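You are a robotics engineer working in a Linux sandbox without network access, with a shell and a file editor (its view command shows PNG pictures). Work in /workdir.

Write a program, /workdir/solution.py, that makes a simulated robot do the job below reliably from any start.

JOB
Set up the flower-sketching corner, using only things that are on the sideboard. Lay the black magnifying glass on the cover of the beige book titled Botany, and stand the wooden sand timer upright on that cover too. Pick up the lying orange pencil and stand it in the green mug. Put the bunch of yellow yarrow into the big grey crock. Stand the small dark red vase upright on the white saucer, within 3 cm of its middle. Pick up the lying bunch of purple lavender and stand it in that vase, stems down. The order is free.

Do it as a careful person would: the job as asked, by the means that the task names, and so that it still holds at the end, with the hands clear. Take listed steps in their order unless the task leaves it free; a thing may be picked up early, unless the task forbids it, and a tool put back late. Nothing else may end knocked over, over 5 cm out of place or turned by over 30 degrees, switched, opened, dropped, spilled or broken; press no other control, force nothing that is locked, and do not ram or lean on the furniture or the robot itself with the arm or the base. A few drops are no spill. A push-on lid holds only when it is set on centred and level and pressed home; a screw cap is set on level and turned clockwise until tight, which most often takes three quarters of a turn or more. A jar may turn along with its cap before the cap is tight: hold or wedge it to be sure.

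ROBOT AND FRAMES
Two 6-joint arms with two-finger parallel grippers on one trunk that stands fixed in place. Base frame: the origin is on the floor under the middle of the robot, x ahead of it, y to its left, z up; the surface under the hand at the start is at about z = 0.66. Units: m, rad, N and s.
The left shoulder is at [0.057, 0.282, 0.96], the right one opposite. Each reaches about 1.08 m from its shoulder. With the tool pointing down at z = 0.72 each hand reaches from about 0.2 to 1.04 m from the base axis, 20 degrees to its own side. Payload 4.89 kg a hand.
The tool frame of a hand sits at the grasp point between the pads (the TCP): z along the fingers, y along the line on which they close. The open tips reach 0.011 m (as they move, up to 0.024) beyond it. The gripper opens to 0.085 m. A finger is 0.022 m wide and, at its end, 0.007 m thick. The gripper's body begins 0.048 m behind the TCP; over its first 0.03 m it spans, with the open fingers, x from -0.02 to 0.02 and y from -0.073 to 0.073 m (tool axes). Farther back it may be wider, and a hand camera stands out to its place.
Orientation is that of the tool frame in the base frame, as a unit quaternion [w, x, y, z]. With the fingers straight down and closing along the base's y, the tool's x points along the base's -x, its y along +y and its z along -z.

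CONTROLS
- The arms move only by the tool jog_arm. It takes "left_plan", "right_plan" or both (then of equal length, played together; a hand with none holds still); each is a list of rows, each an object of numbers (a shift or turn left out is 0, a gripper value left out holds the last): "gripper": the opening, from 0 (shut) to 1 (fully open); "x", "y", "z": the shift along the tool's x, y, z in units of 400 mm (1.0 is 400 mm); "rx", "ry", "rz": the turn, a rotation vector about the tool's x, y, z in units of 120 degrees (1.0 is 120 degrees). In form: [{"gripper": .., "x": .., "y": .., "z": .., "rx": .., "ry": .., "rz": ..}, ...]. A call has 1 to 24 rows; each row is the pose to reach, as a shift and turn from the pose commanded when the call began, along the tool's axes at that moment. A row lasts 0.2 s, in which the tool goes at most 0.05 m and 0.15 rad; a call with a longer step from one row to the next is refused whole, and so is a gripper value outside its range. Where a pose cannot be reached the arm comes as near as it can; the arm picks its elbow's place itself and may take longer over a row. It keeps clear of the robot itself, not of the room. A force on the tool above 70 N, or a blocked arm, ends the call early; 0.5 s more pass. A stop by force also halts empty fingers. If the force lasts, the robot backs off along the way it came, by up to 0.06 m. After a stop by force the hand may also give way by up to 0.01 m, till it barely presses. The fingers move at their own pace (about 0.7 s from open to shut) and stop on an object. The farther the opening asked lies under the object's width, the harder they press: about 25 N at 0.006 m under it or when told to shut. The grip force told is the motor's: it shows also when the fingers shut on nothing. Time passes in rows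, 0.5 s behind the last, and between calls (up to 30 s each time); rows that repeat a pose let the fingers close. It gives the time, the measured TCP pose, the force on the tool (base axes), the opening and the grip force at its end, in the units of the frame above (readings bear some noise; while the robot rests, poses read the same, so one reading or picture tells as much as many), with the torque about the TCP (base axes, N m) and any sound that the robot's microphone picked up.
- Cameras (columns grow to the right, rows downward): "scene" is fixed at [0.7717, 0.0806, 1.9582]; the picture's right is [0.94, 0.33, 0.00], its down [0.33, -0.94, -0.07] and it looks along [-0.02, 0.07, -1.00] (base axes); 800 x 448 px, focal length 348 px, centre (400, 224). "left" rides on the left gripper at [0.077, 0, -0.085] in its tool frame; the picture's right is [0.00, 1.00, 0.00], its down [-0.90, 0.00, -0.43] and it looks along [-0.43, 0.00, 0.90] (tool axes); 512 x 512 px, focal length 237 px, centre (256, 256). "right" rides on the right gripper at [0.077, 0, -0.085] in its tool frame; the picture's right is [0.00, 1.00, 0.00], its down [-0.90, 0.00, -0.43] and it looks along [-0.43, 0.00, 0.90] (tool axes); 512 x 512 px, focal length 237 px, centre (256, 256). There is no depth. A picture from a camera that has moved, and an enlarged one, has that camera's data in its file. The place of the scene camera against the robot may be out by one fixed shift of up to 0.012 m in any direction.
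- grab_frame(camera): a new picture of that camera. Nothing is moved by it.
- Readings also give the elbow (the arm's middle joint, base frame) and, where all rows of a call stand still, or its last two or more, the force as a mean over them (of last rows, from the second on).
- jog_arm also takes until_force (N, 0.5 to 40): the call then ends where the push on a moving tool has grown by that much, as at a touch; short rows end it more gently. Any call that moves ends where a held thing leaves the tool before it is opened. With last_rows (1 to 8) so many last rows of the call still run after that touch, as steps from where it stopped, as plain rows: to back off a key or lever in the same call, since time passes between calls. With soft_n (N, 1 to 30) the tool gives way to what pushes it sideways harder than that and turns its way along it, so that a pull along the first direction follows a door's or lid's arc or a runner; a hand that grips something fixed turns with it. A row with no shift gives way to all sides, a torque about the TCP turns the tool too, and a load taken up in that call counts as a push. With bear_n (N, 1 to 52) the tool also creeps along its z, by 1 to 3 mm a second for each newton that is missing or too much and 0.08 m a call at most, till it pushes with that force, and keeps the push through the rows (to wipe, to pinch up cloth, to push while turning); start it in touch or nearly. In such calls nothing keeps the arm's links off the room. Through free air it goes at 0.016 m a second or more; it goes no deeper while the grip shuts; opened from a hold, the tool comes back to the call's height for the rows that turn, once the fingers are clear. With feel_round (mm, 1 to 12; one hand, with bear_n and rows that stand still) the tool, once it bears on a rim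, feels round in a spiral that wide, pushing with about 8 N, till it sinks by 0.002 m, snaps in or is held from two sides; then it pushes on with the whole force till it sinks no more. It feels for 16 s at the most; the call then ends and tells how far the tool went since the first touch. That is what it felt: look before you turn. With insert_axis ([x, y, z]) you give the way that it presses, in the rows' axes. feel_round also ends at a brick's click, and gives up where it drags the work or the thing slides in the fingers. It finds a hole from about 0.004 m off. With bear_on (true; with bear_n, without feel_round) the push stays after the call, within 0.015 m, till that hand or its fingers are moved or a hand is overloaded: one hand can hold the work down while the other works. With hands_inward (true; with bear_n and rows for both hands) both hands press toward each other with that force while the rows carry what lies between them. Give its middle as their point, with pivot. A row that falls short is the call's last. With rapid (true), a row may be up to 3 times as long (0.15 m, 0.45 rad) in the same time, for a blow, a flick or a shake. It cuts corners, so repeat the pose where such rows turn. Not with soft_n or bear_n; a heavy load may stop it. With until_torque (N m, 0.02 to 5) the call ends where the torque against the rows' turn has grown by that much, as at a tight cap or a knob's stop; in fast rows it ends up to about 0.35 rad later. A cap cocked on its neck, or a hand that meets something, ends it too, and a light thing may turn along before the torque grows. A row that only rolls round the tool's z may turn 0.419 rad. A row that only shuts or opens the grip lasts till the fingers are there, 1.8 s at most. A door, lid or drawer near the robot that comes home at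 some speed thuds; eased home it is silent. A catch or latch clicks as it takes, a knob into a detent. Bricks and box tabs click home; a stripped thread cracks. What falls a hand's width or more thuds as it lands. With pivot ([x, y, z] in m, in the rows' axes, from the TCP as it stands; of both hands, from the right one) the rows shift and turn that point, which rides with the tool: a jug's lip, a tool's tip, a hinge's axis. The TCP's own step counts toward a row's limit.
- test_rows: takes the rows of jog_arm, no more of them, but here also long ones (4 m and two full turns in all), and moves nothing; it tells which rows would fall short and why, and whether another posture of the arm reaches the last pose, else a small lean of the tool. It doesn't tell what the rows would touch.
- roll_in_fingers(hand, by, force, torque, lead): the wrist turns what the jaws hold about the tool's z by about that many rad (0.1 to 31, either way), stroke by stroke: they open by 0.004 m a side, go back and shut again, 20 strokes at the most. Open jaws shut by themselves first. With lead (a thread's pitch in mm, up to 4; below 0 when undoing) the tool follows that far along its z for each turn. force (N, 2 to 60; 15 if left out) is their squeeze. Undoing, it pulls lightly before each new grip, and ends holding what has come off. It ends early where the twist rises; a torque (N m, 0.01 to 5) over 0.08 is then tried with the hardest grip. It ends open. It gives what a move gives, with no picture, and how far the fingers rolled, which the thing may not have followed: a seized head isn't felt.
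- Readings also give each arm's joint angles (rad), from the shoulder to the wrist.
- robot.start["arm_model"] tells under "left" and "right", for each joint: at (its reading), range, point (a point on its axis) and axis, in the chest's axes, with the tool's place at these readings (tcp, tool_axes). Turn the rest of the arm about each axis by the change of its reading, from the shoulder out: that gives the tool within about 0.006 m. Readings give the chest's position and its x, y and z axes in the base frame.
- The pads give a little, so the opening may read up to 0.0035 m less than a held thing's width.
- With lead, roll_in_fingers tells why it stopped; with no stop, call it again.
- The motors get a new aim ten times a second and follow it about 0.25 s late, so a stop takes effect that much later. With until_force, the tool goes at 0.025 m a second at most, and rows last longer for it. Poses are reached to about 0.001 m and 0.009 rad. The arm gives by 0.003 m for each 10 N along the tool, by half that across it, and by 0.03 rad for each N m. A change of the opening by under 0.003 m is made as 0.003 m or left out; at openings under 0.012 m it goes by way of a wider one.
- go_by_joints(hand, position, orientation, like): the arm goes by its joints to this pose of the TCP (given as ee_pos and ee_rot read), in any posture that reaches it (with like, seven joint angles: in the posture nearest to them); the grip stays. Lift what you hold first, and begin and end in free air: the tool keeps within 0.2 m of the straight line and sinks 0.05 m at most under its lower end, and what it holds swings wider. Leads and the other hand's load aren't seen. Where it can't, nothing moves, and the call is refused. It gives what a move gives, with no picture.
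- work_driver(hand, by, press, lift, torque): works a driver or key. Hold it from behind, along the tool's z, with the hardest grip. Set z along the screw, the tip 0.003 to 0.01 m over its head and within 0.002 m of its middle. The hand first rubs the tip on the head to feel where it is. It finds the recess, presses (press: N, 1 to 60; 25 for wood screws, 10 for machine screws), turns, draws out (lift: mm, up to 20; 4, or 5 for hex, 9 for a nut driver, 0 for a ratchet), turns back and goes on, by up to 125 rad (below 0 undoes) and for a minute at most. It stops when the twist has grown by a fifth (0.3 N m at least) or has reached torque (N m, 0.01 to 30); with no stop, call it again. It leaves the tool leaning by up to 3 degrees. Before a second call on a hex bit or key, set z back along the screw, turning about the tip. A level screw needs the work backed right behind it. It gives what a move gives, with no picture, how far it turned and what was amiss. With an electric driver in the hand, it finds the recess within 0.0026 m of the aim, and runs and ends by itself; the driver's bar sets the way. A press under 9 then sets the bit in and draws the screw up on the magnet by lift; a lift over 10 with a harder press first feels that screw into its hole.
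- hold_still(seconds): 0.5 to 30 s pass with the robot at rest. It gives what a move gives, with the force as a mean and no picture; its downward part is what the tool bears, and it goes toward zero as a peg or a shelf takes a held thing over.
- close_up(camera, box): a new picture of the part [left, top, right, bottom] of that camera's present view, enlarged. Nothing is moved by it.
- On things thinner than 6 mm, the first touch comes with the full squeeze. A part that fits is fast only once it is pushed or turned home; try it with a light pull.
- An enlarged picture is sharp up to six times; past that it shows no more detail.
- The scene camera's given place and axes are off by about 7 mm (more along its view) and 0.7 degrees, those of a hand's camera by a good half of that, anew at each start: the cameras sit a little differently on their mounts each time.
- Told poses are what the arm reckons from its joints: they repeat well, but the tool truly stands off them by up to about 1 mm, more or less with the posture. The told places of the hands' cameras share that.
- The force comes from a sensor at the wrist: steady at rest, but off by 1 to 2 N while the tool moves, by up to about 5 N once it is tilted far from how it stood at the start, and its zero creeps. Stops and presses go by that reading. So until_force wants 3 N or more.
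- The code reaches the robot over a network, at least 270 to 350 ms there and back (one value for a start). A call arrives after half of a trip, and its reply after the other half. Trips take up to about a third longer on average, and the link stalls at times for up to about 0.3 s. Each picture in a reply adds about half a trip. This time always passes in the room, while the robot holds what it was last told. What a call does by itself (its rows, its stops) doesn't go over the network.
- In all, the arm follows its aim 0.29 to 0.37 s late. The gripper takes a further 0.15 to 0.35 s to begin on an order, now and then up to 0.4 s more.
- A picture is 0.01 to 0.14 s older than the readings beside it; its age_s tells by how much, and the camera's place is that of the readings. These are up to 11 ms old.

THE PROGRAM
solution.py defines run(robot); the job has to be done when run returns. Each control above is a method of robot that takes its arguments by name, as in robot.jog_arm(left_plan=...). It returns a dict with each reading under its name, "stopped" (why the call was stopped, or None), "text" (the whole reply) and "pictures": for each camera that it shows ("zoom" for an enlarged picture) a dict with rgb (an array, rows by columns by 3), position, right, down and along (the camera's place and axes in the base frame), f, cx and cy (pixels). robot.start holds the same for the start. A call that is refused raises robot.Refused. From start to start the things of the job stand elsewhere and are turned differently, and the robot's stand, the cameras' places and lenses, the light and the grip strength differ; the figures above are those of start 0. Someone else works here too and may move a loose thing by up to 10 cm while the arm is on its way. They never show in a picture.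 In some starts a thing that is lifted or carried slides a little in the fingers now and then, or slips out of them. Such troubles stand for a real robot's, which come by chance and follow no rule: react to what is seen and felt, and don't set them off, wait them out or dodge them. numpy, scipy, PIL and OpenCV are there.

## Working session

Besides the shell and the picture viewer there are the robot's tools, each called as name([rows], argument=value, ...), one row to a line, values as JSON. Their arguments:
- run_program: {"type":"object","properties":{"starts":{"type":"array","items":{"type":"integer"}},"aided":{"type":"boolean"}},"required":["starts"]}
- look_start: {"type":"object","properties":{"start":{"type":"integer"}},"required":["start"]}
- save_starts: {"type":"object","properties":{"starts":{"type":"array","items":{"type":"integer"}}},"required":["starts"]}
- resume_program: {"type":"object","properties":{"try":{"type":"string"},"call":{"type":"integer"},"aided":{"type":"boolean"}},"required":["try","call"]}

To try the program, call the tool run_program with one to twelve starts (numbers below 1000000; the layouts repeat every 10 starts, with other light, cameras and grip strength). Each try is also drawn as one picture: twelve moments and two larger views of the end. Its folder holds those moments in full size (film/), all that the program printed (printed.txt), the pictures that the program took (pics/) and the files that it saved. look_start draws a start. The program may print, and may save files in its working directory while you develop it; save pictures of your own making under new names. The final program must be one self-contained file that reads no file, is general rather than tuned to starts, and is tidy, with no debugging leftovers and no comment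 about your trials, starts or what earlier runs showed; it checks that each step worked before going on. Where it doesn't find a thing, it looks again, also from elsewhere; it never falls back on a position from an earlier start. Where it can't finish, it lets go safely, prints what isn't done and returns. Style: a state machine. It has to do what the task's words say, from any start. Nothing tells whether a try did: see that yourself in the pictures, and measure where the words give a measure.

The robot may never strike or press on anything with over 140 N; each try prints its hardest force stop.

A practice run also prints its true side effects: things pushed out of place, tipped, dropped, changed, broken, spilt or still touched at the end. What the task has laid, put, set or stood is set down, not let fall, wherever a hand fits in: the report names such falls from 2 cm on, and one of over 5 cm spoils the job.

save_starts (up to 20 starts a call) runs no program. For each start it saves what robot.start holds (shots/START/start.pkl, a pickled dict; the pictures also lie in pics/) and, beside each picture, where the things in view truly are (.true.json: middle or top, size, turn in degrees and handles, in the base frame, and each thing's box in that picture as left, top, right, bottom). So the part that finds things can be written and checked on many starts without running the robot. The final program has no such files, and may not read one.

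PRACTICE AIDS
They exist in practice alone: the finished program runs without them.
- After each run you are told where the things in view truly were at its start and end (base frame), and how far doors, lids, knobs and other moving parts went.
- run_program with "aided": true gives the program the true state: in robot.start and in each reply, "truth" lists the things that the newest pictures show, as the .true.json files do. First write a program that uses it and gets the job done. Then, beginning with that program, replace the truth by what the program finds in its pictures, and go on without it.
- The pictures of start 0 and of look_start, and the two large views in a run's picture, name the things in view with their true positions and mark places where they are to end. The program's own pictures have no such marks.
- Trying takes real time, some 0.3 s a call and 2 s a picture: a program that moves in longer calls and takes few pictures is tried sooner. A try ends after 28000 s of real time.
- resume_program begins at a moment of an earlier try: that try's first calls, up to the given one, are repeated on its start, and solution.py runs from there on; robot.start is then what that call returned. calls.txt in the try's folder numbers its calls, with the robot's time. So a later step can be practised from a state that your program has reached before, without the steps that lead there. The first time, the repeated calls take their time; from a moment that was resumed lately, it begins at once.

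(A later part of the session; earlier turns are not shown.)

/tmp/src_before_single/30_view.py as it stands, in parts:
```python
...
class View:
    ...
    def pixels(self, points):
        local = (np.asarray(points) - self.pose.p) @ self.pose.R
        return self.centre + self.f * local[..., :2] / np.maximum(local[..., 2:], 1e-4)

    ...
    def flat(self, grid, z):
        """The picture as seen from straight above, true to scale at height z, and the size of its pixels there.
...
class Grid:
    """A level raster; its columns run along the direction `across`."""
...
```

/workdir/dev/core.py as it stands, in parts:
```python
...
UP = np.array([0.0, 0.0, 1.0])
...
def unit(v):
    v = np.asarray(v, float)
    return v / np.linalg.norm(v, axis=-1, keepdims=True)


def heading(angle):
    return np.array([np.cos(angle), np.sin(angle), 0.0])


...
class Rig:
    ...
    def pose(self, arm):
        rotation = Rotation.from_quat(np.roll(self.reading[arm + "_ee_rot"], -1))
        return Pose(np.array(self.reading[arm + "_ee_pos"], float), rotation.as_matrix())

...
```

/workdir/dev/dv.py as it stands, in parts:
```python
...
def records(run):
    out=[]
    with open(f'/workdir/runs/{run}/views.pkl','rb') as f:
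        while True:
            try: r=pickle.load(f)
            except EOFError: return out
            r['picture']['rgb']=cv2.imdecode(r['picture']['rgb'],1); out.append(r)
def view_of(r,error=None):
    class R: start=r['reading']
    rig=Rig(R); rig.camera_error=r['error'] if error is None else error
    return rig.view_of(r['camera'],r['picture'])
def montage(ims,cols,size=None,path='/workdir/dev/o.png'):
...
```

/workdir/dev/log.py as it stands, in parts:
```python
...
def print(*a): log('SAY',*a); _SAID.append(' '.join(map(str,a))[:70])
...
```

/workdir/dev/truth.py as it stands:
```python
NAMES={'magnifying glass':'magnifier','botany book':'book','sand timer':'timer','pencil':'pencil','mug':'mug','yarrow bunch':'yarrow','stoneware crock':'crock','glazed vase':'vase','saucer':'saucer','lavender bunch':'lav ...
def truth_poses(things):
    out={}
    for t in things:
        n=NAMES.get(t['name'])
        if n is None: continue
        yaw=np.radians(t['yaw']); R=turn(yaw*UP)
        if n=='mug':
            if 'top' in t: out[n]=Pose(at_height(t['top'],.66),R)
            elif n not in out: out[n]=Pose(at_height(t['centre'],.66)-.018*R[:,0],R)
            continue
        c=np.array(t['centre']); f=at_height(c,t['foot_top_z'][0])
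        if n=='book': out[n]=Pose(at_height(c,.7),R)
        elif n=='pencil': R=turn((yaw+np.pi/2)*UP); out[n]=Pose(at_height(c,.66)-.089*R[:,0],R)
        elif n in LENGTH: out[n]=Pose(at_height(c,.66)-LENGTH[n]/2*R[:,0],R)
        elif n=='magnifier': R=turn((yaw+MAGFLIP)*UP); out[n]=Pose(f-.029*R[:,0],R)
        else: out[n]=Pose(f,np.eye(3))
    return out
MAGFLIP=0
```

```bash
cd /workdir; cat /tmp/gd.py; python3 /tmp/gd.py lavender 075 079 081 | cut -c1-210
```

```text
import sys,re,glob
name=sys.argv[1]
for b in sys.argv[2:]:
  for d in sorted(glob.glob(f'/workdir/runs/{b}*')):
    calls=[(float(l.split()[1]),l.split()[3]) for l in open(d+'/calls.txt') if l[0].isdigit()]
    out=[];on=False
    for l in open(d+'/log.txt'):
        m=re.match(r'\s*[\d.]+ ([A-Z_]+) (\w+) call',l)
        if m and m.group(1)!='ODD':
            on=m.group(2)==name and m.group(1)=='GRASP'
            if on: out.append('|')
        if not on: continue
        m=re.match(r'\s*([\d.]+) +grip \w ([\d.]+): ([\d.]+)/([\d.]+)',l)
        if m:
            t=float(m[1]); k=min(range(len(calls)),key=lambda k:abs(calls[k][0]-t))
            out.append(f'{m[2]}>{m[3]}/{m[4]}({calls[k][0]-calls[k-1][0]:.1f})')
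        if 'left the tool' in l and 'ODD' in l: out.append('!')
        m=re.search(r'squeeze_gently (\S+)',l)
        if m: out.append('='+m.group(1).split('>')[1])
    print(d.split('start')[1],*out)
50 | 49.8>48.6/1.5(2.1) 52.9>52.5/0.1(1.6) 47.9>48.3/1.9(1.3) 51.0>50.9/0.1(1.8) ! 46.1>46.7/0.0(2.3) 43.0>44.2/6.6(1.8) =44.2/6.7
52 | 49.4>50.0/0.1(2.0) 46.3>48.1/3.2(1.8) 49.4>50.4/0.0(1.8) 44.7>47.3/5.2(1.6) 47.8>47.3/4.9(1.2) 43.6>46.8/8.1(1.7) =46.8/7.6
54 | 49.7>49.9/0.0(1.7) 46.6>48.1/2.4(1.6) 49.7>50.4/0.0(1.8) 44.9>46.8/5.9(1.4) =46.8/6.2
60 | 48.9>49.6/0.6(1.9) 45.8>47.6/3.9(1.3) 48.9>50.1/0.4(1.8) 44.2>47.3/6.5(1.6) =47.3/6.3
61 | 49.7>50.5/0.1(1.9) 46.6>47.5/3.1(1.8) 49.7>50.5/0.0(1.8) 45.1>47.3/5.6(1.5) 48.2>48.9/0.8(1.9) 44.4>46.7/7.9(1.7) =46.7/8.1
62 | 49.6>49.6/0.2(1.8) 46.5>47.7/5.1(1.5) 49.6>50.0/0.1(1.7) 45.8>46.6/0.6(2.1) 42.7>44.4/7.1(1.1) =44.4/7.6
63 | 49.3>49.1/0.7(2.1) 46.2>47.5/3.3(1.9) 49.3>50.5/0.0(1.9) 44.2>46.7/5.8(1.5) 47.3>46.7/5.9(1.2) 43.5>46.4/8.6(1.9) =46.4/8.5
65 | 48.7>49.7/0.2(2.1) 45.6>47.5/3.5(1.7) 48.7>58.3/0.1(2.1) 43.6>46.8/6.1(1.3) 46.7>46.8/6.5(1.4) 42.6>46.8/7.6(2.1) =46.8/7.8
66 | 49.2>49.0/0.8(2.0) 46.1>47.1/4.5(1.6) 49.2>49.8/0.6(1.9) 44.8>47.1/4.5(2.4) 47.9>48.6/0.9(2.0) 43.5>46.7/7.3(2.3) =46.7/6.9
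67 | 49.4>49.2/0.3(1.9) 46.3>47.3/4.5(1.8) 49.4>49.7/0.7(1.7) 44.9>47.3/5.0(2.1) 48.0>48.7/1.9(1.8) 43.7>46.1/8.9(1.9) =46.1/9.2
68 | 49.5>49.7/0.2(2.0) 46.4>46.9/0.6(1.8) 43.3>44.4/4.0(1.8) 46.4>46.9/0.1(2.2) 41.9>42.7/2.3(1.6) 45.0>45.5/0.3(1.7) 40.0>40.9/3.2(1.8) 43.1>43.0/0.1(2.2) 38.5>38.8/1.1(1.4) 41.6>41.6/0.1(1.8) 36.4>37.4/1.9(1
69 | 48.7>48.6/1.0(2.2) 51.8>51.5/0.0(1.8) 45.7>48.0/3.0(1.5) 48.8>48.0/3.2(1.2) 43.6>46.7/6.9(1.3) =46.7/7.5
120 | 42.8>46.0/10.2(3.0) =46.0/10.1
121 | 43.4>46.7/9.6(2.1) =46.4/9.3 | 43.4>46.7/7.8(2.1) =46.7/6.7
122 | 42.4>46.8/8.9(2.6) =46.8/8.8
123 | 42.8>46.0/8.1(2.7) =46.0/8.3
124 | 43.1>46.0/10.7(2.7) =46.0/9.9
125 | 43.3>46.4/9.3(2.8) =46.4/9.0
126 | 43.2>45.9/12.1(2.0) =45.9/11.6
127 | 43.5>45.9/8.7(2.3) =45.9/8.6
128 | 43.2>46.7/8.8(2.1) =46.7/8.3
129 | 42.7>46.5/9.1(2.7) =46.5/9.8
136 | 42.6>46.4/7.0(2.8) =46.4/7.7
138 | 43.0>46.7/8.7(2.0) =46.7/8.6 | 43.0>46.7/8.6(2.0) =46.7/7.0
148 | 43.1>44.9/5.3(2.3) 51.1>51.2/0.1(1.6) 41.8>43.5/6.1(1.7) =43.2/6.0 ! | 43.1>44.0/2.0(2.0) 50.5>50.8/0.0(1.6) 41.2>42.8/4.2(1.8) 49.3>49.1/0.1(2.0) 40.0>40.8/2.4(1.4) 47.1>47.6/0.1(1.4) 37.8>38.8/2.5(1.6) 
149
```

```bash
cd /workdir; cat > /tmp/w5.py <<'E'
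exec(open('/workdir/dev/dv.py').read())
R=records('081_start148'); S=records('081_start149')
ims=[R[k]['picture']['rgb'] for k in (45,46,47,54,61)]+[S[57]['picture']['rgb'],S[56]['picture']['rgb']]
ks=[k for k,r in enumerate(S) if r['state']=='search']; print(ks,[S[k]['camera'] for k in ks])
ims+=[S[ks[3]]['picture']['rgb'],S[ks[4]]['picture']['rgb']]
print(S[57]['reading']['left_ee_pos'],S[57]['reading']['left_joint angles'])
montage(ims,3,(440,440))
E
python3 /tmp/w5.py
```

```text
[43, 44, 45, 46, 47, 48, 49, 50, 51, 52] ['scene', 'scene', 'scene', 'scene', 'left', 'left', 'left', 'right', 'right', 'right']
[0.0995, 0.5935, 1.1126] [-2.471, -0.531, 0.0, 2.032, 0.717, 1.461, -2.519]
```

View /workdir/dev/o.png

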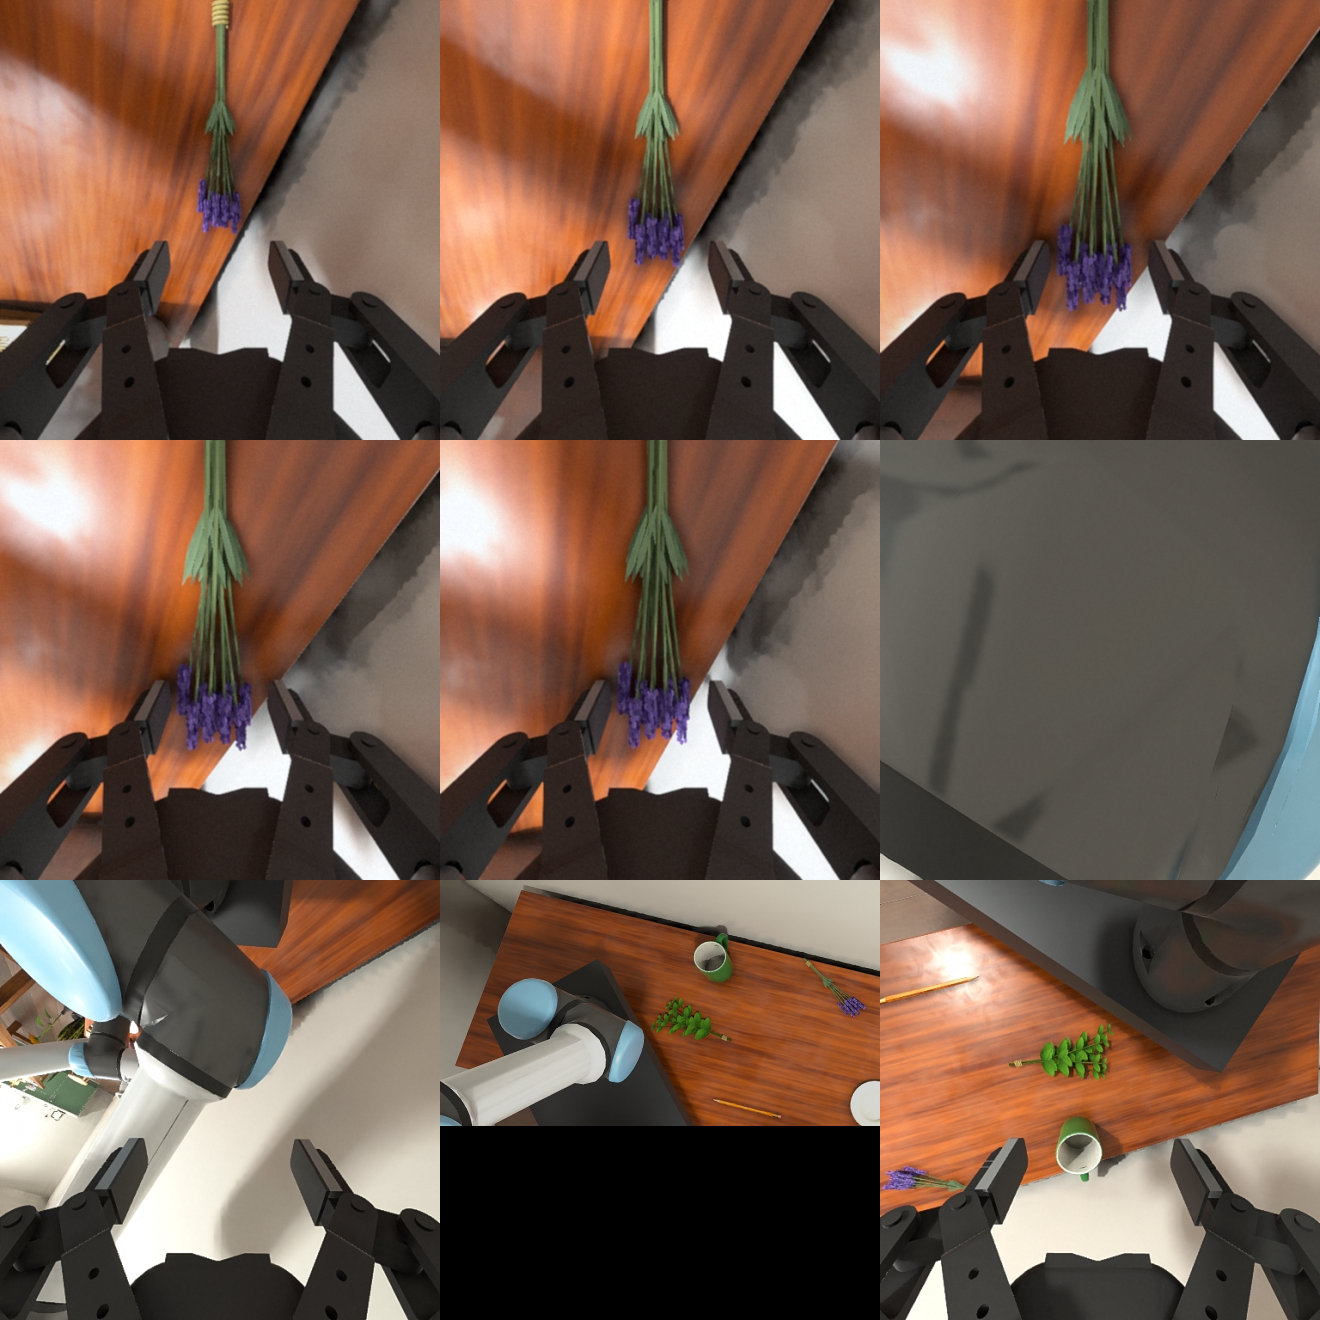

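```bash
cd /workdir; ls runs/080_start149/pics | grep png | tr '\n' ' ' | cut -c500-1400; cat > /tmp/w6.py <<'E'
exec(open('/workdir/dev/dv.py').read())
P='/workdir/runs/080_start149/pics/'
fs=sorted(f for f in glob.glob(P+'*.png') if 120<=int(f.split('/')[-1][:3])<=180); print([f.split('/')[-1] for f in fs])
ims=[cv2.imread(f)[...,::-1] for f in fs[:10]]
S=records('081_start149'); ims+=[S[44]['picture']['rgb'][:,150:650],S[50]['picture']['rgb']]
montage(ims,4,(350,350))
E
python3 /tmp/w6.py
```

```text
oom.png 125_right.png 126_zoom.png 129_right.png 133_right.png 135_right.png 141_right.png 145_right.png 148_right.png 152_right.png 155_right.png 159_right.png 184_left.png 185_zoom.png 189_left.png 190_zoom.png 192_left.png 193_zoom.png 195_left.png 196_zoom.png 202_left.png 205_right.png 211_right.png 214_right.png 218_right.png 228_left.png 230_zoom.png 235_left.png 236_zoom.png 242_left.png 245_right.png 246_scene.png 247_zoom.png 253_scene.png 254_zoom.png 255_scene.png 256_zoom.png 257_scene.png 258_zoom.png 261_right.png 262_zoom.png 263_scene.png 264_zoom.png 265_scene.png 266_zoom.png 
['121_right.png', '122_scene.png', '123_zoom.png', '125_right.png', '126_zoom.png', '129_right.png', '133_right.png', '135_right.png', '141_right.png', '145_right.png', '148_right.png', '152_right.png', '155_right.png', '159_right.png']
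```

View /workdir/dev/o.png

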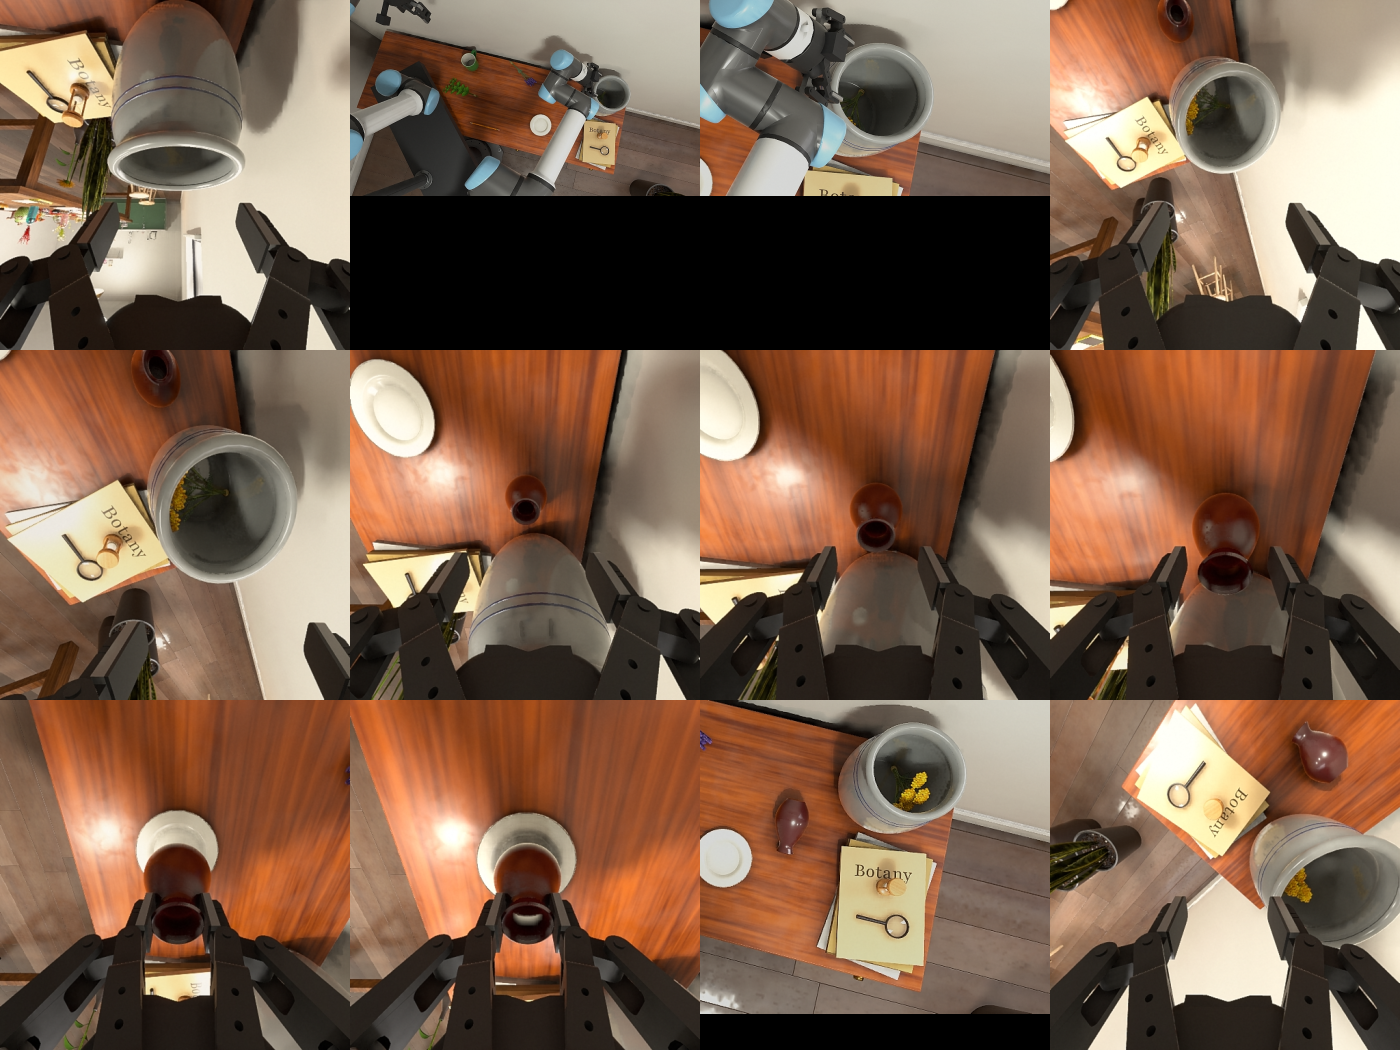

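```bash
cd /workdir; cat > /tmp/w6.py <<'E'
exec(open('/workdir/dev/dv.py').read())
P='/workdir/runs/080_start149/pics/'
ims=[cv2.imread(P+f+'.png')[...,::-1] for f in '152_right 155_right 159_right 185_zoom 190_zoom 196_zoom'.split()]
montage(ims,3,(400,400))
E
python3 /tmp/w6.py
```

```text
(no output)
```

View /workdir/dev/o.png

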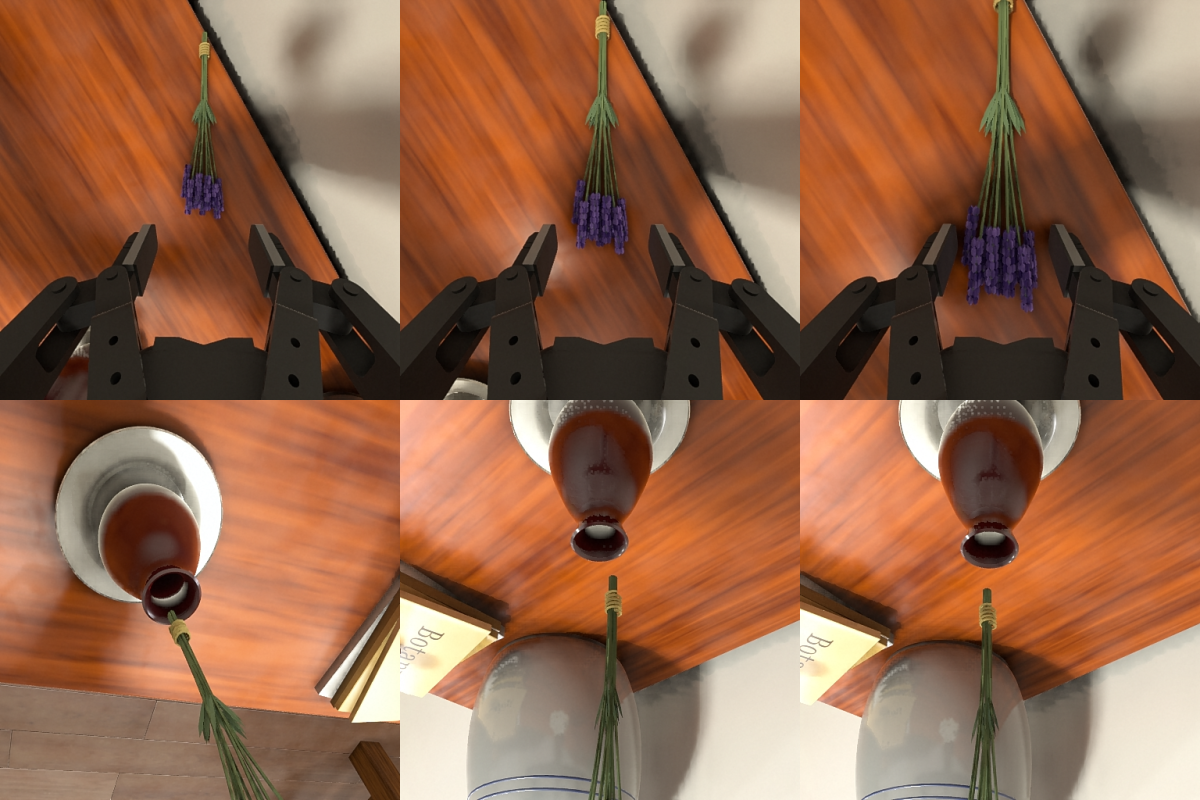

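```bash
cd /workdir; grep -h "end check" runs/079_*/log.txt runs/075_*/log.txt | grep ", 0.7[78][0-9]\]" | grep -o "0\.7[78][0-9]*\]" | sort | uniq -c | tr '\n' ' '; grep "see vase" runs/081_start149/log.txt | tail -7 | cut -c1-100; python3 - <<'E'
import json,glob
t=json.load(open(glob.glob('/workdir/shots/0/pics/*scene*.true.json')[0])) if glob.glob('/workdir/shots/0/pics/*scene*.true.json') else json.load(open(glob.glob('/workdir/shots/*/*/*scene*.true.json')[0]))
for x in (t['things'] if isinstance(t,dict) else t):
    if 'timer' in x['name'] or 'vase' in x['name']: print(x)
E
cat > /tmp/w7.py <<'E'
exec(open('/workdir/dev/dv.py').read())
best=[]
for run in ('079_start120','079_start123','079_start125','079_start127','081_start148'):
    R=records(run)
    for k,r in enumerate(R):
        if r['camera']=='scene' or not r['things'] or 'timer' not in r['things'] or r['name']=='timer': continue
        v=view_of(r); c=r['things']['timer'][0]+0.04*UP; d=v.pose.p-c; px=v.pixels([c])[0]
        if (px>30).all() and (px<v.size-30).all() and -d@v.pose.R[:,2]>0.05 and unit(d)[2]<0.65:
            s=r['picture']['f']/np.linalg.norm(d); h=int(s*0.06); x,y=px.astype(int)
            best.append((s,run,k,r['picture']['rgb'][max(y-h,0):y+h,max(x-h,0):x+h]))
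best.sort(key=lambda b:-b[0]); print([(round(b[0]),b[1],b[2]) for b in best[:6]])
S=records('081_start149'); r=S[50]; v=view_of(r); g=Grid(np.array([0.703,-0.081,0.66]),(0.08,0.08),0.0005,heading(np.arctan2(-.035,-.034)))
ims=[b[3] for b in best[:6]]+[view_of(S[k]).flat(g,0.69)[0] for k in (44,50)]
montage(ims,4,(320,320))
E
python3 /tmp/w7.py; grep -n "class Grid" -A22 src/30_view.py
```

```text
      3 0.777]       3 0.778]       3 0.779]       4 0.781]       3 0.782]       2 0.783]  238.2     see vase #42x1 0.39/1.00 [ 0.776 -0.009  0.66 ] 0 match_in_place
 256.5     see vase #46x4 0.22/1.00 [0.377 0.418 0.66 ] 0 find_anywhere
 256.5     see vase #46x4 0.22/1.00 [0.385 0.399 0.7  ] 0 find_anywhere
 270.2     see vase #49x7 0.15/1.00 [0.377 0.418 0.66 ] 0 find_anywhere
 270.2     see vase #49x7 0.12/1.00 [ 0.878 -0.131  0.7  ] 0 find_anywhere
 287.1     see vase #52x10 0.14/1.00 [0.376 0.418 0.66 ] 0 find_anywhere
 287.1     see vase #52x10 0.24/0.44 [0.092 0.371 0.7  ] 0 find_anywhere
{'name': 'sand timer', 'centre': [0.727, 0.198, 0.7], 'size': [0.034, 0.034, 0.081], 'yaw': 89.0, 'tilt': 0, 'foot_top_z': [0.66, 0.741], 'box': [392, 203, 402, 214]}
{'name': 'glazed vase', 'centre': [0.616, 0.067, 0.715], 'size': [0.068, 0.068, 0.111], 'yaw': 80.0, 'tilt': 0, 'foot_top_z': [0.66, 0.771], 'box': [346, 223, 365, 242]}
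[(1244, '079_start120', 53), (1236, '079_start120', 51), (1086, '079_start123', 15), (1058, '081_start148', 63), (994, '079_start123', 14), (852, '079_start120', 14)]
76:class Grid:
77-    """A level raster; its columns run along the direction `across`."""
78-    middle: np.ndarray
79-    half: tuple
80-    step: float
81-    across: np.ndarray = field(default_factory=lambda: heading(0.0))
82-
83-    @property
84-    def shape(self):
85-        return tuple(2 * int(h / self.step) + 1 for h in self.half[::-1])
86-
87-    def place(self, column, row, z):
88-        column, row = (np.asarray(k, float)[..., None] - n // 2 for k, n in zip((column, row), self.shape[::-1]))
89-        return at_height(self.middle, z) + self.step * (column * self.across + row * np.cross(UP, self.across))
90-
91-    def points(self, z):
92-        return self.place(*np.meshgrid(np.arange(self.shape[1]), np.arange(self.shape[0])), z)
93-
94-
95-def blur(image, sigma):
96-    return cv2.GaussianBlur(image.astype(np.float32), (0, 0), sigma)
97-
98-
```

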